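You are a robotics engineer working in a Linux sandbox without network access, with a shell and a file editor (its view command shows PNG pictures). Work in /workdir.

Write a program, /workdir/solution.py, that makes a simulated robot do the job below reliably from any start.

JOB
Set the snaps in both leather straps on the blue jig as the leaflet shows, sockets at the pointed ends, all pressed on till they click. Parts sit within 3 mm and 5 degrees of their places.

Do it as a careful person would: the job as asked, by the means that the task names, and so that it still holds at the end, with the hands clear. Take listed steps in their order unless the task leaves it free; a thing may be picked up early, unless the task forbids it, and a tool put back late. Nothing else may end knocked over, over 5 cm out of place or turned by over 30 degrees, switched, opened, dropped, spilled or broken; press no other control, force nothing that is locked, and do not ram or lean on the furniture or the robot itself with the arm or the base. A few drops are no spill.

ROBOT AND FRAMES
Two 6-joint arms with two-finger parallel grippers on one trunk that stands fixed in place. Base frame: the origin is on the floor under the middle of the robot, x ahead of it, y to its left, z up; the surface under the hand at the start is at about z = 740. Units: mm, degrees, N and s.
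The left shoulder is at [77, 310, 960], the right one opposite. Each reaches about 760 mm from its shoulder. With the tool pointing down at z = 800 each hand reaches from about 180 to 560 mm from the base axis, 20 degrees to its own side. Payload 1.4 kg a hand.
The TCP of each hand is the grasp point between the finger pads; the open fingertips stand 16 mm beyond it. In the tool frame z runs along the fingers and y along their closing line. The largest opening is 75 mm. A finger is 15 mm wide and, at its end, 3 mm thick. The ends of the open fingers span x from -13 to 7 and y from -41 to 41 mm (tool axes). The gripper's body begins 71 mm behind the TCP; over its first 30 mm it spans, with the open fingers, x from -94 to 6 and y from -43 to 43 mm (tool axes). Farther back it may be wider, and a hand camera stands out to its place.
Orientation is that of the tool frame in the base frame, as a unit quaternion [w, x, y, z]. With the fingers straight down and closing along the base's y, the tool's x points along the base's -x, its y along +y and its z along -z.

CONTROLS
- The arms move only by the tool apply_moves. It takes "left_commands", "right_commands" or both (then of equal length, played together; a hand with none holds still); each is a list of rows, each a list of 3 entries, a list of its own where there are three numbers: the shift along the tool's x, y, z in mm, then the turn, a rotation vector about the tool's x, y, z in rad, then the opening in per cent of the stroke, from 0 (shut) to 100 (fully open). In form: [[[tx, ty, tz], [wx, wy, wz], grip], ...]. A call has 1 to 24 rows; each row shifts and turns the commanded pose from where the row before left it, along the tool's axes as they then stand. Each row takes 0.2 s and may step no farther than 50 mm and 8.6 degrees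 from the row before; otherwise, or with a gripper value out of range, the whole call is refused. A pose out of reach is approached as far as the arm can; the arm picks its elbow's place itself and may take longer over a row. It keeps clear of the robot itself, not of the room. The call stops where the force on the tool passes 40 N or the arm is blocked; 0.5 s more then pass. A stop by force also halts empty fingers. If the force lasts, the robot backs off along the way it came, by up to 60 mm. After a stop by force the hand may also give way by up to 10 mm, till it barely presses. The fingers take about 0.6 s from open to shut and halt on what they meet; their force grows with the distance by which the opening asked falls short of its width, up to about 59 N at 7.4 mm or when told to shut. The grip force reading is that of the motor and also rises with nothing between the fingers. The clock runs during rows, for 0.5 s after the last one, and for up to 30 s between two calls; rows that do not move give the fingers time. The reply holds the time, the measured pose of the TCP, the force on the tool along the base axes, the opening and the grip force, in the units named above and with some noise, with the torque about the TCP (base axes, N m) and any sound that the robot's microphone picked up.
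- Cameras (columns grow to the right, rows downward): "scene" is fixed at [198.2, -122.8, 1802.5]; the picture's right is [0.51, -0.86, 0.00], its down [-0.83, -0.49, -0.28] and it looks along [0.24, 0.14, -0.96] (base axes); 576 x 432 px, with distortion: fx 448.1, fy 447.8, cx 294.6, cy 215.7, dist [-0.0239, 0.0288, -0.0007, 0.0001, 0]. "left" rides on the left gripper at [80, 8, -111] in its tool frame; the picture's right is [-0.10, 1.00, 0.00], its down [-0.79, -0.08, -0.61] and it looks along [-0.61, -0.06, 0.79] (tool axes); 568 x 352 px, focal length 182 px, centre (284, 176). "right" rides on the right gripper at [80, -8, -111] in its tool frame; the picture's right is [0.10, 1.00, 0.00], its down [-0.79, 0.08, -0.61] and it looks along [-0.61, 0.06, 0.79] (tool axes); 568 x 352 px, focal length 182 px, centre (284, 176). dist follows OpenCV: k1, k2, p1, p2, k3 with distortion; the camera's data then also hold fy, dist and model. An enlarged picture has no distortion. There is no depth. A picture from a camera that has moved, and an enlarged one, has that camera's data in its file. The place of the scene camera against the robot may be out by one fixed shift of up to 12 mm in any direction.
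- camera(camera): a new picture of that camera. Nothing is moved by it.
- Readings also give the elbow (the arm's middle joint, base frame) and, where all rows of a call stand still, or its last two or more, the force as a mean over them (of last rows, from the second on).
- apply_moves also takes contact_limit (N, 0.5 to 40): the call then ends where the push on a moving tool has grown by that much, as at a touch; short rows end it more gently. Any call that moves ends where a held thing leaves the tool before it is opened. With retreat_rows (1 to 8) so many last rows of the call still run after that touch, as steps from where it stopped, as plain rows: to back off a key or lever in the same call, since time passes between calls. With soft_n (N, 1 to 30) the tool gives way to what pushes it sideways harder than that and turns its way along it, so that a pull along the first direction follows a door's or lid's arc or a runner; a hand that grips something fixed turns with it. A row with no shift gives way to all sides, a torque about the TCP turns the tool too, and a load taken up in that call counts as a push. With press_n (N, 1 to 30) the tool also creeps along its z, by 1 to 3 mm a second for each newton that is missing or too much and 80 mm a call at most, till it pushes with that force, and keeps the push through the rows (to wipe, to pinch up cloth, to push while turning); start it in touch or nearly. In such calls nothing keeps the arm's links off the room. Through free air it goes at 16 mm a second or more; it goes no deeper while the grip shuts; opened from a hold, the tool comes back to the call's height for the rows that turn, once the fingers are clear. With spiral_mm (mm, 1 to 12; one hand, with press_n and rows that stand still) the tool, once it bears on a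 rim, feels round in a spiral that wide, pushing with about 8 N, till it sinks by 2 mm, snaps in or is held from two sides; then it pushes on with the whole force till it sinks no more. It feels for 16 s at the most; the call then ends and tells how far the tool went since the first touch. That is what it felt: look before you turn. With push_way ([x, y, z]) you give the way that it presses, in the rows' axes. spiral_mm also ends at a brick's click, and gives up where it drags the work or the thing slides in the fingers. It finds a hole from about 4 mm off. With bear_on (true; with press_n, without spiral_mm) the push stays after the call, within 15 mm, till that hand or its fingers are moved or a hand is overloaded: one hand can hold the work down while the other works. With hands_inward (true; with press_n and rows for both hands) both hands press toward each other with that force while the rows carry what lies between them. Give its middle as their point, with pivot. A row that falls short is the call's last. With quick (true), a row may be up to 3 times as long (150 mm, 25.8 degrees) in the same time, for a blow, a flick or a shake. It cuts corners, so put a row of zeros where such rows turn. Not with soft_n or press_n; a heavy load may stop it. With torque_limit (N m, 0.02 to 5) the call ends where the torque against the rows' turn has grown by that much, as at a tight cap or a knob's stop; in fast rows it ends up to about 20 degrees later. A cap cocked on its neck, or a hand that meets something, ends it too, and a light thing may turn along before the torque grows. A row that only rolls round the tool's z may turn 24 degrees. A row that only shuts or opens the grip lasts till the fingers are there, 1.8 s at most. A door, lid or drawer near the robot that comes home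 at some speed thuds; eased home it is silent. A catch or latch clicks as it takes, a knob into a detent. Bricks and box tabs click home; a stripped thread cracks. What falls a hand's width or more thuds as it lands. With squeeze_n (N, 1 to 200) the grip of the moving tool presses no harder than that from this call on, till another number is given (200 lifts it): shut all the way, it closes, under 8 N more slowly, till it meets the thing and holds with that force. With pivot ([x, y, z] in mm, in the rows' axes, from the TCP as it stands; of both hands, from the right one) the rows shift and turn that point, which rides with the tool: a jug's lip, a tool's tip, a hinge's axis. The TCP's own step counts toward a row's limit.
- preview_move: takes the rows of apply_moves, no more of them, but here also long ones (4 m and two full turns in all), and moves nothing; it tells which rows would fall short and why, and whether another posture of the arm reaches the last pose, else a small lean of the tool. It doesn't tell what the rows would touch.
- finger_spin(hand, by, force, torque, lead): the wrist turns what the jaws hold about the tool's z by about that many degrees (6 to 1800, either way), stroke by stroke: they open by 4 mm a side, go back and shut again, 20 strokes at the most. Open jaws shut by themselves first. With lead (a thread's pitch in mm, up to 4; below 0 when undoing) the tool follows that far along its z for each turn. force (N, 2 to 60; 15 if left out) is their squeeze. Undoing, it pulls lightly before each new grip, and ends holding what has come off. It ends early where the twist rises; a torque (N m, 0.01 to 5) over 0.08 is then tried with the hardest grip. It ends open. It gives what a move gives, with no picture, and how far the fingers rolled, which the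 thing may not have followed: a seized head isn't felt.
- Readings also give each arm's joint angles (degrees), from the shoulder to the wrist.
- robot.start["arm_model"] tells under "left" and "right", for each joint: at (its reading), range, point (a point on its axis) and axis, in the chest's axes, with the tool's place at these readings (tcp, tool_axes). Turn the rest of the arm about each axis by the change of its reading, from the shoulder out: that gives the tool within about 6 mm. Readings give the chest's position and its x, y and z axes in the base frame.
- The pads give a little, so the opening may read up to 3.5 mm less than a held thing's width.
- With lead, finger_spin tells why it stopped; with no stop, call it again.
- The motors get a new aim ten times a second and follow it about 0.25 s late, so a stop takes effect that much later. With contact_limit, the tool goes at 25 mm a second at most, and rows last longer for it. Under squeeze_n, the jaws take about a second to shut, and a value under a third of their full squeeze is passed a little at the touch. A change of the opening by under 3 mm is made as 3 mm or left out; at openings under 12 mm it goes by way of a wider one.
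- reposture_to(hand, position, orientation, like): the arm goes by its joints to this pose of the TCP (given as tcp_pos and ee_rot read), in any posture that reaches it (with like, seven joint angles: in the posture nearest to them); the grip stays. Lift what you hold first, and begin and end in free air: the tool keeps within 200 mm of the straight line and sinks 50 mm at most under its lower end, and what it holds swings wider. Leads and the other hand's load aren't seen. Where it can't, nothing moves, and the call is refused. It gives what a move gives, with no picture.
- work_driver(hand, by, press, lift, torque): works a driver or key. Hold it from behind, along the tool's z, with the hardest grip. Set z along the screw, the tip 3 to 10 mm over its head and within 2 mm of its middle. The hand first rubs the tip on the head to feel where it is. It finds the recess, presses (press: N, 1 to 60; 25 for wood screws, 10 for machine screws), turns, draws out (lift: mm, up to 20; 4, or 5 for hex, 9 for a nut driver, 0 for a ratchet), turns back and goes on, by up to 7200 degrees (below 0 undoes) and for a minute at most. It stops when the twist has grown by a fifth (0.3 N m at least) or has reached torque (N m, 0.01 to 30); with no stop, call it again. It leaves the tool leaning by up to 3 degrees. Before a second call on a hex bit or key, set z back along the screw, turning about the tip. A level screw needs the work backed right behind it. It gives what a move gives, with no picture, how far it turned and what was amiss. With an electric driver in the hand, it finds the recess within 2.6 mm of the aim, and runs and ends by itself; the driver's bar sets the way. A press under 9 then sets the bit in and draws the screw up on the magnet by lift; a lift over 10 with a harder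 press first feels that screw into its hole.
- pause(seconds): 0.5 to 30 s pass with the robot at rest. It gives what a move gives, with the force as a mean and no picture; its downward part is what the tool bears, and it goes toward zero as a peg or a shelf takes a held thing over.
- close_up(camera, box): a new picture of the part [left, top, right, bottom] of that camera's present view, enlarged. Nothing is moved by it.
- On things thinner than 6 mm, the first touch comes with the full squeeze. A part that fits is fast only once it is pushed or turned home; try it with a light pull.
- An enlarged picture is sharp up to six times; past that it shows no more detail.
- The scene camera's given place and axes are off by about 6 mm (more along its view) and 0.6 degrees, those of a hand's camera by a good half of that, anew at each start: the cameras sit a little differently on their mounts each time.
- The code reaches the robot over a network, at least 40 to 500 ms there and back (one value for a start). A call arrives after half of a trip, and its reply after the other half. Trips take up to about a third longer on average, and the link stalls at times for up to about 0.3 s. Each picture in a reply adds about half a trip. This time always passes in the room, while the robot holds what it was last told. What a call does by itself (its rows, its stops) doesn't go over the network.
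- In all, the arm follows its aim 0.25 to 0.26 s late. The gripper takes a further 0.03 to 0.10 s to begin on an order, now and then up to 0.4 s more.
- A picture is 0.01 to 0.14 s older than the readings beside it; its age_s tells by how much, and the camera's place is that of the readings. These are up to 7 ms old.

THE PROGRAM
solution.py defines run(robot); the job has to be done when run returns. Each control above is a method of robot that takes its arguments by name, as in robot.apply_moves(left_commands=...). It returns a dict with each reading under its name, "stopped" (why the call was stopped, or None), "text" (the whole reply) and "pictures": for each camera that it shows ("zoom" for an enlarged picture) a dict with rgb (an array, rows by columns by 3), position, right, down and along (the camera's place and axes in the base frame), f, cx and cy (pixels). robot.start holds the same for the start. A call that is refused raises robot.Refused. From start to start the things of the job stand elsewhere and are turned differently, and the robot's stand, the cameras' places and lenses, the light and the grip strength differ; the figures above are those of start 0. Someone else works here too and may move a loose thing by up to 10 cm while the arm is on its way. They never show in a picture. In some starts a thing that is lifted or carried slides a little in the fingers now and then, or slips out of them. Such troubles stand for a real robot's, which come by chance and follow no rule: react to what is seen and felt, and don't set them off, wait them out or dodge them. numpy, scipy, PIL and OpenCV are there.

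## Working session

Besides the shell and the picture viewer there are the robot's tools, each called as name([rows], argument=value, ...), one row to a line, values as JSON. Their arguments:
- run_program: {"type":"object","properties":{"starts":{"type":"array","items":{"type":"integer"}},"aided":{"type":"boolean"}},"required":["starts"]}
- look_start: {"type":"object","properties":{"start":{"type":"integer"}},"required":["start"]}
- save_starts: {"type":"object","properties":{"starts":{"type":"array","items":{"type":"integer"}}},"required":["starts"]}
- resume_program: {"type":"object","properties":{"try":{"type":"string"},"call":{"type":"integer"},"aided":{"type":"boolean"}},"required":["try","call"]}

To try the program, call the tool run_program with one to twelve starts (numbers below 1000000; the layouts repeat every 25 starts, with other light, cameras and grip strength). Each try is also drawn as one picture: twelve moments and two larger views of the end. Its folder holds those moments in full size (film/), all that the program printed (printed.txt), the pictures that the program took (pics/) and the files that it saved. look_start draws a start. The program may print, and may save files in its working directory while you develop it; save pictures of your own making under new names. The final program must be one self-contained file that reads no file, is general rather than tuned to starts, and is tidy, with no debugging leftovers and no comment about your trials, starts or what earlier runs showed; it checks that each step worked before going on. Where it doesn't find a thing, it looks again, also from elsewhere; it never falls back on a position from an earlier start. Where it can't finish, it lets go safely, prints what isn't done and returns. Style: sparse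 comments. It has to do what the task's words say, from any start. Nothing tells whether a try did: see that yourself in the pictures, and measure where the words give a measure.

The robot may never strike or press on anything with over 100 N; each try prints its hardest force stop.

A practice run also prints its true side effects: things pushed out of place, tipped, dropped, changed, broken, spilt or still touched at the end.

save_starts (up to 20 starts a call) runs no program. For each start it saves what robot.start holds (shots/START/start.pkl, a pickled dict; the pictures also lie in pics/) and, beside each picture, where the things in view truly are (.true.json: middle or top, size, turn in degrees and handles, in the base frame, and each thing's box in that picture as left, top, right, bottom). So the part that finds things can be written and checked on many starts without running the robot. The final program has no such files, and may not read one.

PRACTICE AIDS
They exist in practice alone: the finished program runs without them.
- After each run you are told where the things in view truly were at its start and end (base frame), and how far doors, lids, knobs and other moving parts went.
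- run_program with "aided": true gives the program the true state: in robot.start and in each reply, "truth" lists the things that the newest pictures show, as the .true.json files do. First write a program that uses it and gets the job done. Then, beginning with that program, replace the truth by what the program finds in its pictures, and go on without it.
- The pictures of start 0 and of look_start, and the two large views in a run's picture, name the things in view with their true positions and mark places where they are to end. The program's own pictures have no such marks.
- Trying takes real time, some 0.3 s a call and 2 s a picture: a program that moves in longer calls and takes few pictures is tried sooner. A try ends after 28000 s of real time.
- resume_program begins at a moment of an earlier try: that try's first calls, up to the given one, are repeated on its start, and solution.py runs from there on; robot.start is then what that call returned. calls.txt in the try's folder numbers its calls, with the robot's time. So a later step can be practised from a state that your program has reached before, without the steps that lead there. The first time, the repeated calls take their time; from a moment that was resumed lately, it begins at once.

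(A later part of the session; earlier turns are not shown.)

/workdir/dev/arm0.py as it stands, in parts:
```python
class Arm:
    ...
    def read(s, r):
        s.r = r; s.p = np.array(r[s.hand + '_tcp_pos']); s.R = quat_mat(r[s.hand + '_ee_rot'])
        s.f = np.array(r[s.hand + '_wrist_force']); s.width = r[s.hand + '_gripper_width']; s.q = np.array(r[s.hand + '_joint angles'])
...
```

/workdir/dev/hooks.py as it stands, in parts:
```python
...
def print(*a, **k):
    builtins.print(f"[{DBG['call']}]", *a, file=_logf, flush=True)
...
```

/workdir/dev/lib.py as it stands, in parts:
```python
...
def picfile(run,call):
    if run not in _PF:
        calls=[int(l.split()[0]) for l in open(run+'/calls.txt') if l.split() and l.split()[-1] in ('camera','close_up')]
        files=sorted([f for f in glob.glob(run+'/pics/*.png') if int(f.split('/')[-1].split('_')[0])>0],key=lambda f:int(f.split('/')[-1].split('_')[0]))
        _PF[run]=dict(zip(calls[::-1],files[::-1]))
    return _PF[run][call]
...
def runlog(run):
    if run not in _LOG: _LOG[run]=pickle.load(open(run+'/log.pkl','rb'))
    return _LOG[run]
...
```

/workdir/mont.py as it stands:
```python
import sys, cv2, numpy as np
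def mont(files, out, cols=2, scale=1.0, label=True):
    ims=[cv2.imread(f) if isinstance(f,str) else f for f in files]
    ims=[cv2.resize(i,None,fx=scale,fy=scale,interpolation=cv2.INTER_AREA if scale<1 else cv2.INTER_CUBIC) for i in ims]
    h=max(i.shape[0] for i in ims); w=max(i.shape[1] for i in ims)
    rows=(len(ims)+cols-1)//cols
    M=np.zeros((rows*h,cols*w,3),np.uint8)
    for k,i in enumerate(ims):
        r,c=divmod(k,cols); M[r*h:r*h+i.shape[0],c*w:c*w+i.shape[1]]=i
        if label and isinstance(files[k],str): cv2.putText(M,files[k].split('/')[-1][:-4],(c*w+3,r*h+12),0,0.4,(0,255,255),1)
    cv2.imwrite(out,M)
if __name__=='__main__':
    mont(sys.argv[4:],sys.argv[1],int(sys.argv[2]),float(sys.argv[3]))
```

run_program(starts=[103,114,100,102,107,115,117,118], aided=true)

```text
start 103: the program ran to its end; ended at 1239 s after 745 calls; force stops 0; side effects: none; picture: runs/034_start103/film.png
truly, at the start (base frame, mm): snap jig middle [439.0, 5.0, 751.0], turned -17.0 degrees; brass snap cap middle [497.0, 354.0, 767.0], turned -108.0 degrees; brass snap cap middle [482.0, 306.0, 767.0], turned -108.0 degrees; brass snap cap middle [466.0, 259.0, 767.0], turned -108.0 degrees; brass snap cap middle [451.0, 211.0, 767.0], turned -108.0 degrees; brown leather strap middle [626.0, 4.0, 756.0], turned -90.0 degrees; nickel snap cap middle [474.0, -146.0, 767.0], turned -85.0 degrees; nickel snap cap middle [479.0, -196.0, 767.0], turned -85.0 degrees; nickel snap cap middle [483.0, -245.0, 767.0], turned -85.0 degrees; black leather strap middle [690.0, 4.0, 756.0], turned -90.0 degrees; brass snap socket middle [516.0, 243.0, 763.0], turned -108.0 degrees; brass snap socket middle [547.0, 338.0, 763.0], turned -108.0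 degrees; brass snap stud middle [501.0, 195.0, 764.0], turned -108.0 degrees; brass snap stud middle [531.0, 290.0, 764.0], turned -108.0 degrees; nickel snap socket middle [535.0, -241.0, 763.0], turned -85.0 degrees; nickel snap socket middle [526.0, -141.0, 763.0], turned -85.0 degrees
truly, at the end (base frame, mm): snap jig middle [439.0, 5.0, 751.0], turned -17.0 degrees; brass snap cap middle [528.0, 2.0, 759.0], turned -152.0 degrees; brown leather strap middle [438.0, 30.0, 758.0], turned -17.0 degrees; nickel snap cap middle [472.0, -37.0, 759.0], turned -65.0 degrees; nickel snap cap middle [512.0, -49.0, 759.0], turned -71.0 degrees; black leather strap middle [422.0, -21.0, 758.0], turned -17.0 degrees; brass snap socket middle [365.0, 53.0, 764.0], turned -140.0 degrees; brass snap socket middle [405.0, 40.0, 764.0], turned -149.0 degrees; brass snap stud middle [487.0, 15.0, 764.0], turned -129.0 degrees; brass snap stud middle [528.0, 2.0, 764.0], turned -145.0 degrees; nickel snap socket middle [389.0, -12.0, 764.0], turned -51.0 degrees; nickel snap socket middle [349.0, 1.0, 764.0], turned -63.0 degrees; nickel snap stud middle [512.0, -49.0, 764.0], turned -52.0 degrees; nickel snap stud middle [472.0, -37.0, 764.0], turned -66.0 degrees; brass parts board middle [498.0, 275.0, 752.0], turned -108.0 degrees; nickel parts board middle [506.0, -218.0, 752.0], turned -85.0 degrees
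ALL DONE

start 114: the program ran to its end; ended at 1117 s after 781 calls; force stops 0; side effects: none; picture: runs/034_start114/film.png
truly, at the start (base frame, mm): snap jig middle [424.0, 2.0, 751.0], turned 178.0 degrees; brass snap cap middle [412.0, 397.0, 767.0], turned -76.0 degrees; brass snap cap middle [424.0, 349.0, 767.0], turned -76.0 degrees; brass snap cap middle [436.0, 300.0, 767.0], turned -76.0 degrees; brass snap cap middle [448.0, 252.0, 767.0], turned -76.0 degrees; brown leather strap middle [629.0, 68.0, 756.0], turned -92.0 degrees; nickel snap cap middle [530.0, -198.0, 767.0], turned -98.0 degrees; nickel snap cap middle [522.0, -247.0, 767.0], turned -98.0 degrees; nickel snap cap middle [515.0, -297.0, 767.0], turned -98.0 degrees; nickel snap cap middle [508.0, -346.0, 767.0], turned -98.0 degrees; black leather strap middle [693.0, 67.0, 756.0], turned -92.0 degrees; brass snap socket middle [486.0, 313.0, 763.0], turned -76.0 degrees; brass snap socket middle [462.0, 410.0, 763.0], turned -76.0 degrees; brass snap stud middle [498.0, 264.0, 764.0], turned -76.0 degrees; brass snap stud middle [474.0, 361.0, 764.0], turned -76.0 degrees; nickel snap socket middle [567.0, -304.0, 763.0], turned -98.0 degrees
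truly, at the end (base frame, mm): snap jig middle [424.0, 2.0, 751.0], turned 178.0 degrees; brown leather strap middle [432.0, -23.0, 758.0], turned 177.0 degrees; nickel snap cap middle [510.0, 29.0, 759.0], turned -78.0 degrees; nickel snap cap middle [468.0, 31.0, 759.0], turned -70.0 degrees; nickel snap cap middle [382.0, 33.0, 759.0], turned -49.0 degrees; nickel snap cap middle [339.0, 36.0, 759.0], turned -49.0 degrees; black leather strap middle [433.0, 32.0, 758.0], turned 178.0 degrees; brass snap socket middle [509.0, -26.0, 764.0], turned -109.0 degrees; brass snap socket middle [467.0, -24.0, 764.0], turned -132.0 degrees; brass snap stud middle [380.0, -20.0, 764.0], turned -112.0 degrees; brass snap stud middle [339.0, -19.0, 764.0], turned -134.0 degrees; nickel snap socket middle [468.0, 31.0, 764.0], turned -59.0 degrees; nickel snap socket middle [510.0, 29.0, 764.0], turned -73.0 degrees; nickel snap stud middle [339.0, 36.0, 764.0], turned -47.0 degrees; nickel snap stud middle [382.0, 33.0, 764.0], turned -57.0 degrees; brass parts board middle [455.0, 331.0, 752.0], turned -76.0 degrees
ALL DONE

start 100: the program ran to its end; ended at 1557 s after 907 calls; force stops 0; side effects: none; picture: runs/034_start100/film.png
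truly, at the start (base frame, mm): snap jig middle [451.0, 12.0, 751.0], turned 4.0 degrees; brass snap cap middle [427.0, 279.0, 767.0], turned -66.0 degrees; brass snap cap middle [448.0, 233.0, 767.0], turned -66.0 degrees; brass snap cap middle [468.0, 187.0, 767.0], turned -66.0 degrees; brass snap cap middle [488.0, 142.0, 767.0], turned -66.0 degrees; brown leather strap middle [633.0, 13.0, 756.0], turned -83.0 degrees; nickel snap cap middle [582.0, -287.0, 767.0], turned -117.0 degrees; nickel snap cap middle [559.0, -331.0, 767.0], turned -117.0 degrees; nickel snap cap middle [536.0, -376.0, 767.0], turned -117.0 degrees; nickel snap cap middle [512.0, -420.0, 767.0], turned -117.0 degrees; black leather strap middle [697.0, 21.0, 756.0], turned -83.0 degrees; brass snap socket middle [515.0, 208.0, 763.0], turned -66.0 degrees; brass snap socket middle [475.0, 300.0, 763.0], turned -66.0 degrees; brass snap stud middle [536.0, 163.0, 764.0], turned -66.0 degrees; brass snap stud middle [495.0, 254.0, 764.0], turned -66.0 degrees; nickel snap socket middle [582.0, -400.0, 763.0], turned -117.0 degrees
truly, at the end (base frame, mm): snap jig middle [451.0, 12.0, 751.0], turned 4.0 degrees; brown leather strap middle [440.0, 35.0, 758.0], turned 4.0 degrees; nickel snap cap middle [410.0, -21.0, 759.0], turned -70.0 degrees; nickel snap cap middle [496.0, -14.0, 759.0], turned -72.0 degrees; nickel snap cap middle [538.0, -11.0, 759.0], turned -73.0 degrees; black leather strap middle [445.0, -19.0, 758.0], turned 5.0 degrees; brass snap socket middle [407.0, 32.0, 764.0], turned -105.0 degrees; brass snap stud middle [492.0, 39.0, 764.0], turned -85.0 degrees; brass snap stud middle [534.0, 42.0, 764.0], turned -93.0 degrees; nickel snap socket middle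 [410.0, -21.0, 764.0], turned -75.0 degrees; nickel snap socket middle [368.0, -25.0, 764.0], turned -74.0 degrees; nickel snap stud middle [538.0, -11.0, 764.0], turned -79.0 degrees; nickel snap stud middle [496.0, -14.0, 764.0], turned -80.0 degrees; brass parts board middle [481.0, 221.0, 752.0], turned -66.0 degrees; nickel parts board middle [570.0, -365.0, 752.0], turned -117.0 degrees
ALL DONE

start 102: the program ran to its end; ended at 1205 s after 795 calls; force stops 0; side effects: none; picture: runs/034_start102/film.png
truly, at the start (base frame, mm): snap jig middle [419.0, 74.0, 751.0], turned -172.0 degrees; brass snap cap middle [523.0, 391.0, 767.0], turned -120.0 degrees; brass snap cap middle [498.0, 348.0, 767.0], turned -120.0 degrees; brass snap cap middle [473.0, 304.0, 767.0], turned -120.0 degrees; brass snap cap middle [449.0, 261.0, 767.0], turned -120.0 degrees; brown leather strap middle [605.0, 11.0, 756.0], turned -90.0 degrees; nickel snap cap middle [385.0, -195.0, 767.0], turned -61.0 degrees; nickel snap cap middle [409.0, -239.0, 767.0], turned -61.0 degrees; nickel snap cap middle [433.0, -283.0, 767.0], turned -61.0 degrees; nickel snap cap middle [457.0, -327.0, 767.0], turned -61.0 degrees; black leather strap middle [669.0, 11.0, 756.0], turned -90.0 degrees; brass snap socket middle [519.0, 279.0, 763.0], turned -120.0 degrees; brass snap socket middle [568.0, 365.0, 763.0], turned -120.0 degrees; brass snap stud middle [494.0, 235.0, 764.0], turned -120.0 degrees; brass snap stud middle [543.0, 322.0, 764.0], turned -120.0 degrees; nickel snap socket middle [479.0, -258.0, 763.0], turned -61.0 degrees
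truly, at the end (base frame, mm): snap jig middle [419.0, 74.0, 751.0], turned -172.0 degrees; brown leather strap middle [431.0, 51.0, 758.0], turned -171.0 degrees; nickel snap cap middle [458.0, 111.0, 759.0], turned -35.0 degrees; nickel snap cap middle [373.0, 98.0, 759.0], turned -8.0 degrees; nickel snap cap middle [332.0, 92.0, 759.0], turned -7.0 degrees; black leather strap middle [425.0, 105.0, 758.0], turned -172.0 degrees; brass snap socket middle [507.0, 63.0, 764.0], turned -137.0 degrees; brass snap socket middle [465.0, 56.0, 764.0], turned -144.0 degrees; brass snap stud middle [380.0, 44.0, 764.0], turned -150.0 degrees; brass snap stud middle [338.0, 37.0, 764.0], turned -154.0 degrees; nickel snap socket middle [458.0, 111.0, 764.0], turned -22.0 degrees; nickel snap socket middle [500.0, 115.0, 764.0], turned -33.0 degrees; nickel snap stud middle [332.0, 92.0, 764.0], turned -11.0 degrees; nickel snap stud middle [373.0, 98.0, 764.0], turned -13.0 degrees; nickel parts board middle [444.0, -248.0, 752.0], turned -61.0 degrees; brass parts board middle [507.0, 313.0, 752.0], turned -120.0 degrees
ALL DONE

start 107: the program ran to its end; ended at 1336 s after 856 calls; force stops 0; side effects: none; picture: runs/034_start107/film.png
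truly, at the start (base frame, mm): snap jig middle [511.0, 50.0, 751.0], turned -90.0 degrees; brass snap cap middle [574.0, 387.0, 767.0], turned -93.0 degrees; brass snap cap middle [571.0, 337.0, 767.0], turned -93.0 degrees; brass snap cap middle [568.0, 287.0, 767.0], turned -93.0 degrees; brass snap cap middle [566.0, 237.0, 767.0], turned -93.0 degrees; brown leather strap middle [627.0, 23.0, 756.0], turned -94.0 degrees; nickel snap cap middle [529.0, -176.0, 767.0], turned -118.0 degrees; nickel snap cap middle [505.0, -220.0, 767.0], turned -118.0 degrees; nickel snap cap middle [481.0, -264.0, 767.0], turned -118.0 degrees; nickel snap cap middle [457.0, -308.0, 767.0], turned -118.0 degrees; black leather strap middle [690.0, 19.0, 756.0], turned -94.0 degrees; brass snap socket middle [620.0, 284.0, 763.0], turned -93.0 degrees; brass snap socket middle [626.0, 384.0, 763.0], turned -93.0 degrees; brass snap stud middle [618.0, 234.0, 764.0], turned -93.0 degrees; brass snap stud middle [623.0, 334.0, 764.0], turned -93.0 degrees; nickel snap socket middle [527.0, -289.0, 763.0], turned -118.0 degrees
truly, at the end (base frame, mm): snap jig middle [511.0, 50.0, 751.0], turned -90.0 degrees; brass snap cap middle [535.0, 92.0, 759.0], turned -125.0 degrees; brown leather strap middle [535.0, 59.0, 758.0], turned -90.0 degrees; nickel snap cap middle [481.0, 8.0, 759.0], turned -83.0 degrees; nickel snap cap middle [482.0, -35.0, 759.0], turned -76.0 degrees; black leather strap middle [481.0, 59.0, 758.0], turned -90.0 degrees; brass snap socket middle [535.0, 135.0, 764.0], turned -111.0 degrees; brass snap socket middle [535.0, 92.0, 764.0], turned -135.0 degrees; brass snap stud middle [535.0, 6.0, 764.0], turned -117.0 degrees; brass snap stud middle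 [536.0, -36.0, 764.0], turned -133.0 degrees; nickel snap socket middle [481.0, 94.0, 764.0], turned -68.0 degrees; nickel snap socket middle [481.0, 135.0, 764.0], turned -83.0 degrees; nickel snap stud middle [482.0, -35.0, 764.0], turned -81.0 degrees; nickel snap stud middle [481.0, 8.0, 764.0], turned -80.0 degrees; nickel parts board middle [516.0, -254.0, 752.0], turned -118.0 degrees; brass parts board middle [596.0, 311.0, 752.0], turned -93.0 degrees
ALL DONE

start 115: the program ran to its end; ended at 1221 s after 749 calls; force stops 0; side effects: none; picture: runs/034_start115/film.png
truly, at the start (base frame, mm): snap jig middle [422.0, 26.0, 751.0], turned -177.0 degrees; brass snap cap middle [396.0, 361.0, 767.0], turned -80.0 degrees; brass snap cap middle [405.0, 312.0, 767.0], turned -80.0 degrees; brass snap cap middle [413.0, 263.0, 767.0], turned -80.0 degrees; brass snap cap middle [422.0, 213.0, 767.0], turned -80.0 degrees; brown leather strap middle [605.0, -117.0, 756.0], turned -93.0 degrees; nickel snap cap middle [411.0, -109.0, 767.0], turned -83.0 degrees; nickel snap cap middle [417.0, -158.0, 767.0], turned -83.0 degrees; nickel snap cap middle [423.0, -208.0, 767.0], turned -83.0 degrees; nickel snap cap middle [429.0, -257.0, 767.0], turned -83.0 degrees; black leather strap middle [669.0, -120.0, 756.0], turned -93.0 degrees; brass snap socket middle [464.0, 271.0, 763.0], turned -80.0 degrees; brass snap socket middle [448.0, 370.0, 763.0], turned -80.0 degrees; brass snap stud middle [473.0, 222.0, 764.0], turned -80.0 degrees; brass snap stud middle [456.0, 321.0, 764.0], turned -80.0 degrees; nickel snap socket middle [475.0, -202.0, 763.0], turned -83.0 degrees
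truly, at the end (base frame, mm): snap jig middle [422.0, 26.0, 751.0], turned -177.0 degrees; brown leather strap middle [432.0, 2.0, 758.0], turned -177.0 degrees; nickel snap cap middle [464.0, 59.0, 759.0], turned -73.0 degrees; nickel snap cap middle [378.0, 54.0, 759.0], turned -62.0 degrees; nickel snap cap middle [336.0, 52.0, 759.0], turned -65.0 degrees; black leather strap middle [430.0, 56.0, 758.0], turned -177.0 degrees; brass snap socket middle [509.0, 6.0, 764.0], turned -103.0 degrees; brass snap socket middle [467.0, 4.0, 764.0], turned -126.0 degrees; brass snap stud middle [381.0, 0.0, 764.0], turned -112.0 degrees; nickel snap socket middle [464.0, 59.0, 764.0], turned -56.0 degrees; nickel snap socket middle [506.0, 60.0, 764.0], turned -65.0 degrees; nickel snap stud middle [336.0, 52.0, 764.0], turned -38.0 degrees; nickel snap stud middle [378.0, 54.0, 764.0], turned -57.0 degrees; brass parts board middle [434.0, 292.0, 752.0], turned -80.0 degrees; nickel parts board middle [446.0, -179.0, 752.0], turned -83.0 degrees
ALL DONE

start 117: the program ran to its end; ended at 996 s after 672 calls; force stops 0; side effects: none; picture: runs/034_start117/film.png
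truly, at the start (base frame, mm): snap jig middle [416.0, 37.0, 751.0], turned 21.0 degrees; brass snap cap middle [461.0, 346.0, 767.0], turned -98.0 degrees; brass snap cap middle [454.0, 297.0, 767.0], turned -98.0 degrees; brass snap cap middle [447.0, 247.0, 767.0], turned -98.0 degrees; brass snap cap middle [440.0, 198.0, 767.0], turned -98.0 degrees; brown leather strap middle [619.0, 54.0, 756.0], turned -100.0 degrees; nickel snap cap middle [434.0, -179.0, 767.0], turned -94.0 degrees; nickel snap cap middle [430.0, -229.0, 767.0], turned -94.0 degrees; nickel snap cap middle [427.0, -279.0, 767.0], turned -94.0 degrees; nickel snap cap middle [423.0, -329.0, 767.0], turned -94.0 degrees; black leather strap middle [682.0, 43.0, 756.0], turned -100.0 degrees; brass snap socket middle [499.0, 240.0, 763.0], turned -98.0 degrees; brass snap socket middle [513.0, 339.0, 763.0], turned -98.0 degrees; brass snap stud middle [492.0, 190.0, 764.0], turned -98.0 degrees; brass snap stud middle [506.0, 289.0, 764.0], turned -98.0 degrees; nickel snap socket middle [478.0, -283.0, 763.0], turned -94.0 degrees
truly, at the end (base frame, mm): snap jig middle [416.0, 37.0, 751.0], turned 21.0 degrees; brass snap cap middle [368.0, 43.0, 759.0], turned -133.0 degrees; brown leather strap middle [400.0, 56.0, 758.0], turned 21.0 degrees; nickel snap cap middle [387.0, -7.0, 759.0], turned -58.0 degrees; nickel snap cap middle [467.0, 25.0, 759.0], turned -56.0 degrees; nickel snap cap middle [507.0, 39.0, 759.0], turned -55.0 degrees; black leather strap middle [418.0, 6.0, 758.0], turned 21.0 degrees; brass snap socket middle [368.0, 43.0, 764.0], turned -143.0 degrees; brass snap stud middle [448.0, 75.0, 764.0], turned -113.0 degrees; brass snap stud middle [487.0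, 90.0, 764.0], turned -124.0 degrees; nickel snap socket middle [387.0, -7.0, 764.0], turned -56.0 degrees; nickel snap socket middle [347.0, -22.0, 764.0], turned -67.0 degrees; nickel snap stud middle [507.0, 39.0, 764.0], turned -54.0 degrees; nickel snap stud middle [467.0, 25.0, 764.0], turned -70.0 degrees; nickel parts board middle [454.0, -256.0, 752.0], turned -94.0 degrees; brass parts board middle [476.0, 268.0, 752.0], turned -98.0 degrees
ALL DONE

start 118: the program ran to its end; ended at 1415 s after 854 calls; force stops 0; side effects: none; picture: runs/034_start118/film.png
truly, at the start (base frame, mm): snap jig middle [511.0, -50.0, 751.0], turned -90.0 degrees; brass snap cap middle [511.0, 287.0, 767.0], turned -96.0 degrees; brass snap cap middle [506.0, 238.0, 767.0], turned -96.0 degrees; brass snap cap middle [501.0, 188.0, 767.0], turned -96.0 degrees; brass snap cap middle [496.0, 138.0, 767.0], turned -96.0 degrees; brown leather strap middle [630.0, -52.0, 756.0], turned -79.0 degrees; nickel snap cap middle [481.0, -242.0, 767.0], turned -90.0 degrees; nickel snap cap middle [481.0, -292.0, 767.0], turned -90.0 degrees; nickel snap cap middle [481.0, -342.0, 767.0], turned -90.0 degrees; nickel snap cap middle [481.0, -392.0, 767.0], turned -90.0 degrees; black leather strap middle [693.0, -40.0, 756.0], turned -79.0 degrees; brass snap socket middle [553.0, 183.0, 763.0], turned -96.0 degrees; brass snap socket middle [563.0, 282.0, 763.0], turned -96.0 degrees; brass snap stud middle [548.0, 133.0, 764.0], turned -96.0 degrees; brass snap stud middle [558.0, 232.0, 764.0], turned -96.0 degrees; nickel snap socket middle [533.0, -342.0, 763.0], turned -90.0 degrees
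truly, at the end (base frame, mm): snap jig middle [511.0, -50.0, 751.0], turned -90.0 degrees; brass snap cap middle [535.0, 35.0, 759.0], turned -105.0 degrees; brown leather strap middle [535.0, -41.0, 758.0], turned -90.0 degrees; nickel snap cap middle [481.0, 35.0, 759.0], turned -59.0 degrees; nickel snap cap middle [481.0, -6.0, 759.0], turned -54.0 degrees; nickel snap cap middle [481.0, -94.0, 759.0], turned -57.0 degrees; nickel snap cap middle [482.0, -136.0, 759.0], turned -75.0 degrees; black leather strap middle [482.0, -41.0, 758.0], turned -90.0 degrees; brass snap socket middle [535.0, 35.0, 764.0], turned -110.0 degrees; brass snap socket middle [535.0, -7.0, 764.0], turned -127.0 degrees; brass snap stud middle [536.0, -94.0, 764.0], turned -108.0 degrees; brass snap stud middle [536.0, -135.0, 764.0], turned -140.0 degrees; nickel snap socket middle [481.0, -6.0, 764.0], turned -49.0 degrees; nickel snap socket middle [481.0, 35.0, 764.0], turned -59.0 degrees; nickel snap stud middle [482.0, -136.0, 764.0], turned -47.0 degrees; nickel snap stud middle [481.0, -94.0, 764.0], turned -65.0 degrees
ALL DONE
```

```bash
cd /workdir; grep -H "SETBACK\|out of reach\|across\|stopped\|thud" runs/034_*/log.txt | cut -c6-190; python3 tmp/land.py 034; grep -c "STRAP down" runs/034_*/log.txt | tr '\n' ' '; grep -h LIES runs/034_*/log.txt | awk '{printf "%.2f/%.2f ", $3,$4}'
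```

```text
034_start100/log.txt:[474] SETBACK the brass socket has turned in the fingers
034_start102/log.txt:[383] SETBACK the jig is not where it was
034_start107/log.txt:[296]   >> apply_moves ['stopped in row 5 (right hand): the held thing left the tool; the commanded pose is now the measured one']
034_start107/log.txt:[297] SETBACK the nickel cap has slipped out
034_start114/log.txt:[301] SETBACK the brown strap is not where it was
034_start114/log.txt:[397]   >> apply_moves ['stopped in row 7 (left hand): the arm was blocked (hand on something outside); the commanded pose is now the measured one']
034_start114/log.txt:[397] SETBACK the left hand is blocked
034_start118/log.txt:[588]   >> apply_moves ['heard: snap', 'stopped in row 8 (left hand): the arm was blocked; the commanded pose is now the measured one']
034_start100 465 socket 0 down [-0.5 -1.9  5.8] seen [2.6 0.1 1.9 9. ] axis 5.0 tilt -0.1 -- []
034_start100 552 socket 0 down [-0.8 -0.5  3.7] seen [ 1.7  0.3  2.1 10. ] axis 4.1 tilt -0.1 -- []
034_start100 577 socket 1 down [ 0.9 -1.5  9. ] seen [ 1.6 -0.2  9.1 10. ] axis 11.1 tilt -0.1 -- []
034_start100 592 socket 2 down [ 0.2 -0.3  5.4] seen [ 1.8  0.2  2.2 11. ] axis 4.3 tilt -0.2 -- []
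034_start100 612 socket 3 down [ 1.6 -0.1  9. ] seen [1.4 0.8 9.2 9. ] axis 10.8 tilt -0.3 -- []
034_start100 626 socket 4 down [-0.2 -1.   6.1] seen [ 0.8  0.2  1.9 10. ] axis 2.8 tilt -0.2 OK [18]
034_start100 725 stud 0 down [ 0.1 -0.5  5.7] seen [ 1.1 -0.2  1.5 23. ] axis 2.3 tilt -0.2 OK [18]
034_start100 896 stud 0 down [-0.9 -0.2  6.4] seen [-0.4 -0.4  2.2 28. ] axis 2.0 tilt -0.4 OK [18]
034_start107 525 socket 0 down [0.8 0.3 5.5] seen [ 2.7  0.1  0.2 17. ] axis 2.7 tilt 0.0 OK [18]
034_start107 749 socket 0 down [-0.9  1.4  8.2] seen [ 1.  -0.5  8.4 26. ] axis 9.1 tilt 0.1 -- []
034_start107 844 stud 0 down [-0.1 -1.2  5.7] seen [-0.3 -0.5  2.7 13. ] axis 2.4 tilt -0.4 OK [18, 24]
034_start114 736 stud 0 down [ 0.  -0.   2.4] seen [ 1.8 -0.6  1.4  8. ] axis 3.4 tilt -1.2 -- []
034_start115 622 socket 0 down [0.7 1.2 5.7] seen [ 0.6 -0.5  2.4 24. ] axis 2.8 tilt 0.0 OK [18, 24]
034_start117 662 stud 0 down [-0.2  0.2  5.3] seen [ 1.4 -0.3  1.2 28. ] axis 2.1 tilt -0.4 -- []
034_start118 539 socket 0 down [-0.9 -0.   5.6] seen [ 2.7  0.4  1.1 28. ] axis 2.7 tilt -0.1 OK [18]
034_start118 581 stud 0 down [ 0.2 -0.5  6.2] seen [ 0.4  0.9  1.  34. ] axis 1.2 tilt 0.0 OK [18, 24, 29]
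034_start118 654 stud 0 down [ 1.1 -0.7  6.2] seen [ 0.1  0.5  2.6 15. ] axis 2.7 tilt -1.4 OK [18, 24]
034_start118 802 stud 0 down [ 0.3 -0.7  2.5] seen [ 1.1 -0.2  2.9  9. ] axis 4.2 tilt -1.5 -- []
034_start118 823 stud 1 down [-0.4  2.   8.7] seen [ 2.  -0.3  9.2  6. ] axis 11.8 tilt -0.0 -- []
72 62 first 64 58
axis ok [1.2 2.  2.7 3.6 4. ]
runs/034_start100/log.txt:3 runs/034_start102/log.txt:2 runs/034_start103/log.txt:3 runs/034_start107/log.txt:3 runs/034_start114/log.txt:2 runs/034_start115/log.txt:2 runs/034_start117/log.txt:2 runs/034_start118/log.txt:2 0.75/0.87 0.72/0.88 0.66/0.83 0.60/0.87 0.75/0.88 0.71/0.89 0.69/0.92 0.88/0.96 0.64/0.90 0.62/0.85 0.54/0.84 0.88/0.95 0.73/0.83 0.84/0.95 0.61/0.87 0.73/0.92 
```

View /workdir/runs/034_start100/film.png

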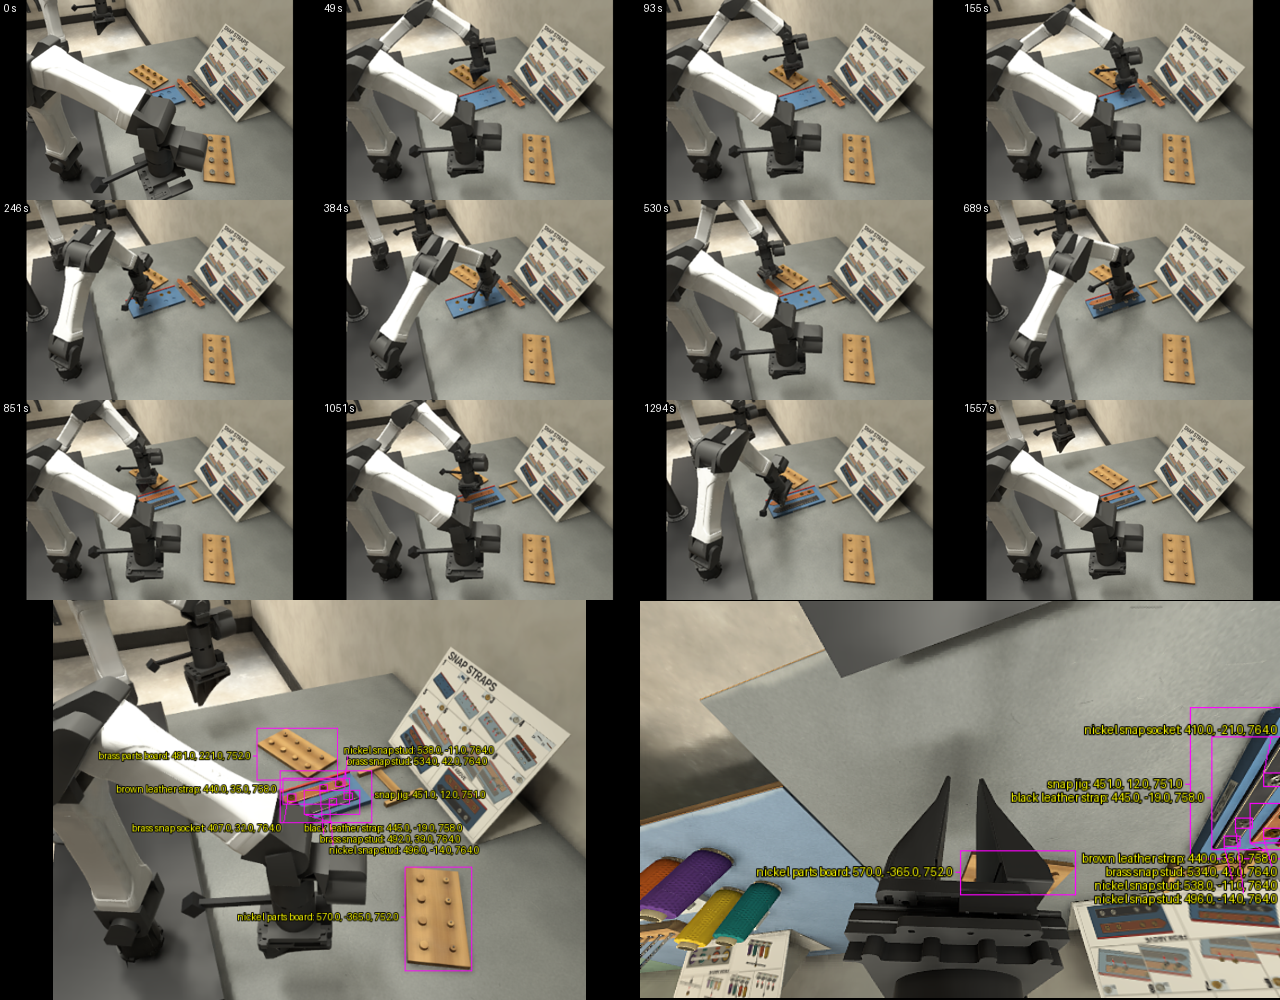

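```bash
cd /workdir && grep -B12 -A4 "SETBACK the left hand is blocked" runs/034_start114/log.txt | cut -c1-170; echo; grep -B7 -A4 "SETBACK the jig" runs/034_start102/log.txt | cut -c1-170; echo; grep -B3 -A3 "SETBACK the brown" runs/034_start114/log.txt | cut -c1-170; echo;  grep -B4 -A3 "was blocked" runs/034_start118/log.txt | cut -c1-170; python3 - <<'E'
exec(open('/workdir/dev/lib.py').read())
ims=[cv2.imread(glob.glob('runs/034_start102/dbg/0383*FAIL*')[0])]
D=runlog('runs/034_start114')['replies']
for c in range(390,401):
    n,k,r=D[c]; print(c,n,r.get('left_tcp_pos'),r.get('left_wrist_force'),r.get('left_gripper_width'))
cs=[c for c in range(385,404) if D[c][0]=='camera']; print(cs)
ims+=[cv2.resize(cv2.imread(picfile('runs/034_start114',c)),ims[0].shape[1::-1]) for c in cs[-3:]]
mont(ims,'tmp/a.png',2,1)
E
```

```text
[365] ==== 9 nickel black strap (0, -30, 3.8) 487.9
[365] plan left 24.0 -45 [-96.74 -13.47   8.11] (array([ 420. , -210. ,  743.5]), np.float64(-105.0))
[370]    reg l black strap seek True 0.95/0.99 [ 2.1   0.47  3.02 -0.1  -0.13 -0.04]
[372]    settle 2 2 [-0.72  0.97  0.28] room 35
[373]    reg l black strap track True 0.92/0.96 [ 0.67  0.85 -0.52 -0.    0.25  0.16]
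[373]    settle 2 0 [0.83 0.76 0.53] room 35
[375]    settle 2 2 [-0.08 -0.65  0.96] room 35
[376]    reg l black strap track True 0.90/0.93 [-0.21 -0.36  0.4   0.04  0.21 -0.01]
[377]    settle 2 1 [-0.34  0.32  1.58] room 35
[378]    reg l black strap track True 0.90/0.94 [-0.08 -0.61  0.38  0.    0.15 -0.01]
[378]    settle 2 0 [ 0.57 -1.46  2.84] room 35
[397]   >> apply_moves ['stopped in row 7 (left hand): the arm was blocked (hand on something outside); the commanded pose is now the measured one']
[397] SETBACK the left hand is blocked
[397] plan left 24.0 -35 [-95.   -13.51   6.96] (array([480. , 175. , 743.5]), np.float64(-165.00000000000003))
[401]    reg l black strap seek True 0.13/0.32 0.88/0.95 0.88/0.94 [ -7.73 -20.55  -2.71   0.2    0.38  11.92]
[406]    settle 2 5 [-0.75 -0.91 -1.6 ] room 33
[407]    reg l black strap track True 0.89/0.98 [ 0.42  2.92 -0.07 -0.05  0.21  0.32]

[379]    settle 1.8 1 [ 0.19 -0.48  1.95] room 42
[380]    reg l jig track True 0.38/0.76 [ 0.68 -0.22 -0.1   0.08 -0.07 -0.1 ]
[380]    held True [-0.02 -0.   -0.03] [-0.03 -0.03  0.  ]
[380]    settle 0.65 0 [ 1.18 -0.52  1.91] room 42
[380]  strap over [-87.65   2.27  19.03  82.34   1.85  17.15]
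[381]  strap dipped [-84.42  -1.18   4.18  85.57  -1.44   5.77]
[383]    reg l jig track False 0.35/0.64 [0. 0. 0. 0. 0. 0.]
[383] SETBACK the jig is not where it was
[386]    reg l jig seek True 0.60/0.69 0.58/0.70 0.24/0.54 [-0.98  0.7   0.12  0.02 -0.03  0.09]
[386]    held True [-0.02  0.03  0.01] [ 0.04  0.01 -0.02]
[387]    settle 2.5 1 [-0.23  1.02 -1.14] room 39
[388]    reg l jig track True 0.33/0.75 [ 0.92 -0.25 -0.13  0.04  0.    0.04]

[293]    settle 2 0 [ 0.53 -0.76  1.11] room 48
[300]    settle 1.5 7 [-1.27 -0.48 -1.46] room 47
[301]    reg l brown strap track False 0.20/0.26 [0. 0. 0. 0. 0. 0.]
[301] SETBACK the brown strap is not where it was
[301] plan left 24.0 -45 [  0.   -12.78   7.42] (array([ 400. , -210. ,  743.5]), np.float64(-120.00000000000001))
[304]    reg l brown strap seek True 0.15/0.22 0.75/0.82 0.74/0.80 [-12.11   2.98  -2.29  -0.21   0.65   0.44]
[305]    settle 2 1 [-0.37  0.39 -0.66] room 47

[584]  SEEN brass stud left [0.36 0.95 1.01] lean 34
[584]  on axis 1.2
[586]   press 18 0 [ 3.28  0.13 -1.34]
[587]   press 24 0 [ 1.99 -1.31 -1.84]
[588]   >> apply_moves ['heard: snap', 'stopped in row 8 (left hand): the arm was blocked; the commanded pose is now the measured one']
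[588]   press 29 1 [ 2.87 -0.93 -2.19]
[592] CHECKPOINT step 13 984.7
[592] ==== 13 brass stud (85, 24, 3.8) 984.7
390 apply_moves [687.1, 149.2, 786.6] [1.4, 0.5, 5.8] 24.0
391 apply_moves [685.9, 149.2, 786.2] [0.8, 0.6, 6.3] 24.0
392 apply_moves [685.9, 149.1, 786.2] [2.8, 0.9, 5.9] 24.0
393 apply_moves [685.6, 149.4, 785.8] [-0.2, 1.1, 7.5] 24.0
394 apply_moves [685.8, 149.4, 785.7] [0.8, -0.2, 7.1] 24.0
395 apply_moves [685.5, 149.4, 784.9] [-0.1, 0.3, 7.6] 24.0
396 apply_moves [685.5, 149.2, 784.8] [-0.1, 1.9, 7.1] 24.0
397 apply_moves [691.1, 150.7, 795.0] [-1.2, 0.2, 0.8] 24.6
398 apply_moves [686.6, 150.6, 823.0] [1.6, -0.5, 0.1] 24.6
399 apply_moves [634.8, 136.0, 812.6] [0.6, -0.3, -0.1] 24.6
400 apply_moves [639.7, 141.6, 822.5] [0.8, -1.4, -1.2] 24.6
[401]
```

View /workdir/tmp/a.png

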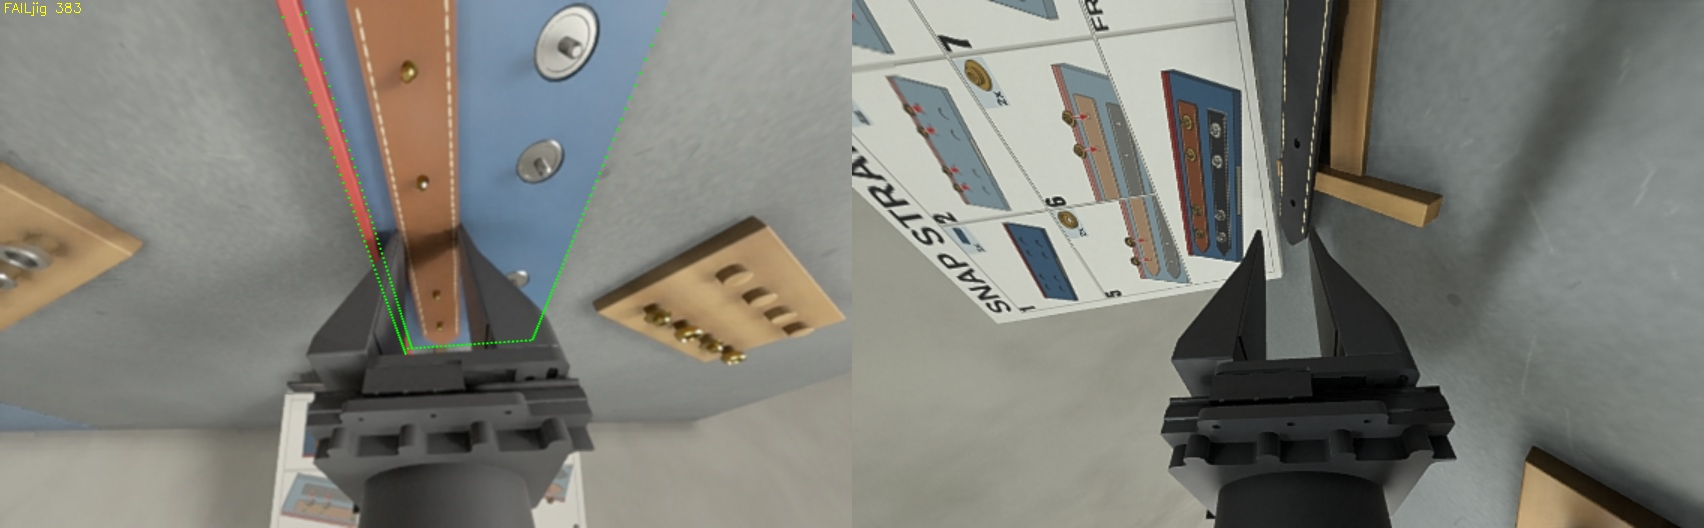

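```bash
cd /workdir && sed -n '/==== 8/,/pinched/p' runs/034_start114/log.txt | cut -c1-150; python3 - <<'E'
exec(open('/workdir/dev/lib.py').read())
L=runlog('runs/034_start114'); D=L['replies']
N={n[0]:n for n in L['nudges']}
for c in list(range(292,301))+list(range(377,398)):
    n,k,r=D[c]
    if n=='apply_moves': print(c,r.get('left_tcp_pos'),r.get('left_wrist_force'),N[c][3] if c in N else '',N[c][4] if c in N else '')
ims=[cv2.imread(picfile('runs/034_start114',c)) for c in (293,301,378,401)]
mont(ims,'tmp/a.png',2,1.5)
E
```

```text
[282] ==== 8 brass brown strap (0, 24, 3.8) 347.6
[282] plan left 24.0 -45 [  0.   -12.78   7.42] (array([ 400. , -210. ,  743.5]), np.float64(-120.00000000000001))
[286]    reg l brown strap seek True 0.59/0.67 0.59/0.67 0.33/0.55 [-0.97 -2.93 -0.14 -0.13  0.09  0.06]
[287]    settle 2 1 [-0.6  -0.01  0.43] room 48
[288]    reg l brown strap track True 0.69/0.78 [ 0.62  0.42 -0.68  0.14  0.08  0.16]
[288]    settle 2 0 [ 0.95 -0.08  0.45] room 48
[289]    settle 2 1 [ 1.13 -0.96 -0.08] room 48
[290]    reg l brown strap track True 0.81/0.85 [-0.36 -0.17 -0.18  0.03  0.07 -0.03]
[292]    settle 2 2 [-0.81  0.13  0.17] room 48
[293]    reg l brown strap track True 0.82/0.88 [ 0.31 -0.22  0.47  0.03  0.06  0.01]
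[293]    settle 2 0 [ 0.53 -0.76  1.11] room 48
[300]    settle 1.5 7 [-1.27 -0.48 -1.46] room 47
[301]    reg l brown strap track False 0.20/0.26 [0. 0. 0. 0. 0. 0.]
[301] SETBACK the brown strap is not where it was
[301] plan left 24.0 -45 [  0.   -12.78   7.42] (array([ 400. , -210. ,  743.5]), np.float64(-120.00000000000001))
[304]    reg l brown strap seek True 0.15/0.22 0.75/0.82 0.74/0.80 [-12.11   2.98  -2.29  -0.21   0.65   0.44]
[305]    settle 2 1 [-0.37  0.39 -0.66] room 47
[306]    reg l brown strap track True 0.70/0.80 [-3.58 -0.93  1.06 -0.03 -0.07  0.09]
[308]    settle 2 2 [ 0.11 -0.42 -0.18] room 47
[309]    reg l brown strap track True 0.74/0.84 [-0.7  -0.1   0.21  0.07  0.02  0.05]
[309]    settle 2 0 [ 0.31 -1.38  0.7 ] room 47
[310]    settle 2 1 [ 0.08  0.57 -0.17] room 47
[311]    reg l brown strap track True 0.82/0.87 [-1.62  0.42  0.14  0.05 -0.    0.07]
[311]    settle 2 0 [-0.37  0.17  0.76] room 47
[313]    settle 1.5 2 [ 0.8  -1.39  0.26] room 46
[314]    reg l brown strap track True 0.87/0.91 [-2.4   0.36 -0.15  0.   -0.04  0.09]
[315]    settle 1.5 1 [-1.3   0.62  0.06] room 46
[316]    reg l brown strap track True 0.86/0.93 [-0.32 -0.88  0.35  0.   -0.04 -0.  ]
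[316]    settle 1.5 0 [-0.87 -0.9   1.15] room 46
[316] pinch at [-0.78 -0.93  1.24] [0.1  0.46 0.07]
[318] pinched 2.4
292 [602.5, 52.4, 787.6] [-1.4, 0.4, -0.3] [ 0.12  0.    0.    0.25 -0.8   0.  ] [ 0.1  0.   0.   0.6 -0.9  0. ]
294 [620.8, 48.8, 788.3] [-0.4, -0.8, 1.0] [ 0.76  2.97 -2.   -2.35 -0.64  1.07] [ 0.68  2.39 -2.83 -2.77 -0.46  1.43]
295 [613.1, 53.3, 772.5] [0.5, -0.2, 0.8] [ 0.    0.73  0.    1.72 -0.11 -0.73] [ 0.1  1.1  0.1  1.6 -0.1 -0.7]
296 [612.8, 52.9, 772.4] [-2.8, 1.1, 0.6] [ 0.   -0.36 -0.    0.   -0.08  0.13] [-0.1  0.   0.1 -0.2  0.1  0.1]
297 [612.9, 52.8, 772.7] [-0.3, -0.3, 0.5] [ 0.   -0.28  0.   -0.24  0.12  0.09] [ 0.  -0.1  0.2 -0.3  0.1  0. ]
298 [613.0, 52.9, 773.0] [-0.1, -0.8, 0.4] [ 0.   -0.25 -0.   -0.19  0.12  0.12] [ 0.   0.   0.1 -0.2  0.   0. ]
299 [612.8, 52.3, 774.1] [0.5, 0.5, -0.1] [ 0.   -0.29  0.    0.    0.    0.21] [-0.1 -0.2  0.2 -0.1  0.   0.4]
300 [612.9, 51.9, 774.3] [-0.3, -0.2, 0.2] [ 0.    0.   -0.   -0.54  0.33 -0.19] [ 0.   0.   0.  -0.1  0.1 -0.3]
377 [672.0, 148.5, 793.3] [-2.0, 0.7, 0.1] [ 0.26  0.    0.    0.5  -0.37  0.19] [ 0.17 -0.25  0.15  0.49 -0.22  0.15]
379 [690.8, 148.2, 793.6] [-1.2, -0.2, 0.9] [ 0.55  3.7  -3.35 -1.07 -0.54  0.51] [ 0.67  3.11 -3.7  -2.13 -0.3   0.99]
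380 [689.7, 149.2, 790.9] [-1.5, 0.5, 1.7] [ 0.    0.59 -0.    1.88 -0.5  -0.48] [ 0.   0.1 -0.4  0.9 -0.1 -0.3]
381 [688.9, 148.7, 790.1] [-0.3, -0.3, 1.8] [-0.2   0.51 -0.    1.42  0.   -0.32] [-0.1  0.1 -0.1  0.5  0.2 -0.2]
382 [688.5, 148.4, 789.9] [0.7, 0.0, 2.1] [ 0.    0.46 -0.    1.3  -0.51 -0.12] [ 0.   0.  -0.3  0.6  0.  -0.1]
383 [689.8, 148.3, 789.4] [0.6, 0.9, 4.5] [ 0.    0.35  1.38 -1.18 -0.4   0.23] [ 0.   0.1  0.9 -2.3  0.   0.5]
384 [689.4, 148.4, 789.2] [1.2, 0.1, 3.1] [ 0.    0.19 -0.    1.97 -0.44 -0.44] [ 0.1  0.  -0.4  1.1 -0.2  0. ]
385 [688.3, 148.6, 788.7] [1.2, 1.2, 5.0] [ 0.   -0.    1.17  0.   -0.46 -0.28] [ 0.1 -0.2  0.9 -1.1 -0.6 -0.2]
386 [687.3, 149.0, 788.0] [1.1, 0.4, 4.8] [-0.21  0.42 -0.    1.15  0.38 -0.15] [-0.2  0.  -0.1  0.3  0.7 -0.2]
387 [687.1, 148.9, 787.6] [0.9, 0.7, 5.1] [ 0.    0.41  0.    0.88 -0.45  0.  ] [ 0.   0.  -0.1  0.3  0.   0.1]
388 [687.1, 149.0, 787.5] [1.1, 0.0, 5.0] [ 0.    0.4  -0.    0.8  -0.39 -0.11] [ 0.   0.   0.1  0.  -0.1  0. ]
389 [687.0, 149.0, 787.0] [0.1, 1.1, 7.1] [ 0.    0.38  0.    0.83 -0.43  0.  ] [ 0.1  0.   0.   0.  -0.3  0. ]
390 [687.1, 149.2, 786.6] [1.4, 0.5, 5.8] [ 0.    0.34 -0.    0.81 -0.37 -0.07] [ 0.1  0.  -0.1  0.3 -0.2  0. ]
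391 [685.9, 149.2, 786.2] [0.8, 0.6, 6.3] [-0.22  0.36 -0.    0.69  0.33 -0.16] [-0.2  0.  -0.2  0.6  0.5  0.2]
392 [685.9, 149.1, 786.2] [2.8, 0.9, 5.9] [ 0.    0.42  0.    0.25 -0.36 -0.28] [ 0.   0.  -0.2  0.5  0.  -0.1]
393 [685.6, 149.4, 785.8] [-0.2, 1.1, 7.5] [ 0.    0.43 -0.    0.25 -0.31 -0.14] [ 0.1  0.   0.2 -0.4 -0.1  0. ]
394 [685.8, 149.4, 785.7] [0.8, -0.2, 7.1] [ 0.    0.47  0.   -0.   -0.37 -0.28] [ 0.   0.1  0.2 -0.5  0.  -0.1]
395 [685.5, 149.4, 784.9] [-0.1, 0.3, 7.6] [ 0.    0.36 -0.    0.33 -0.39 -0.09] [ 0.  -0.1  0.2 -0.3 -0.2 -0.1]
396 [685.5, 149.2, 784.8] [-0.1, 1.9, 7.1] [ 0.    0.3  -0.    0.33 -0.37  0.1 ] [ 0.   0.   0.2 -0.1 -0.1  0.5]
397 [691.1, 150.7, 795.0] [-1.2, 0.2, 0.8] [ 0.    0.29  0.    0.27 -0.27 -0.34] [ 0.1 -0.4  0.1 -1.8  0.6  0.1]
```

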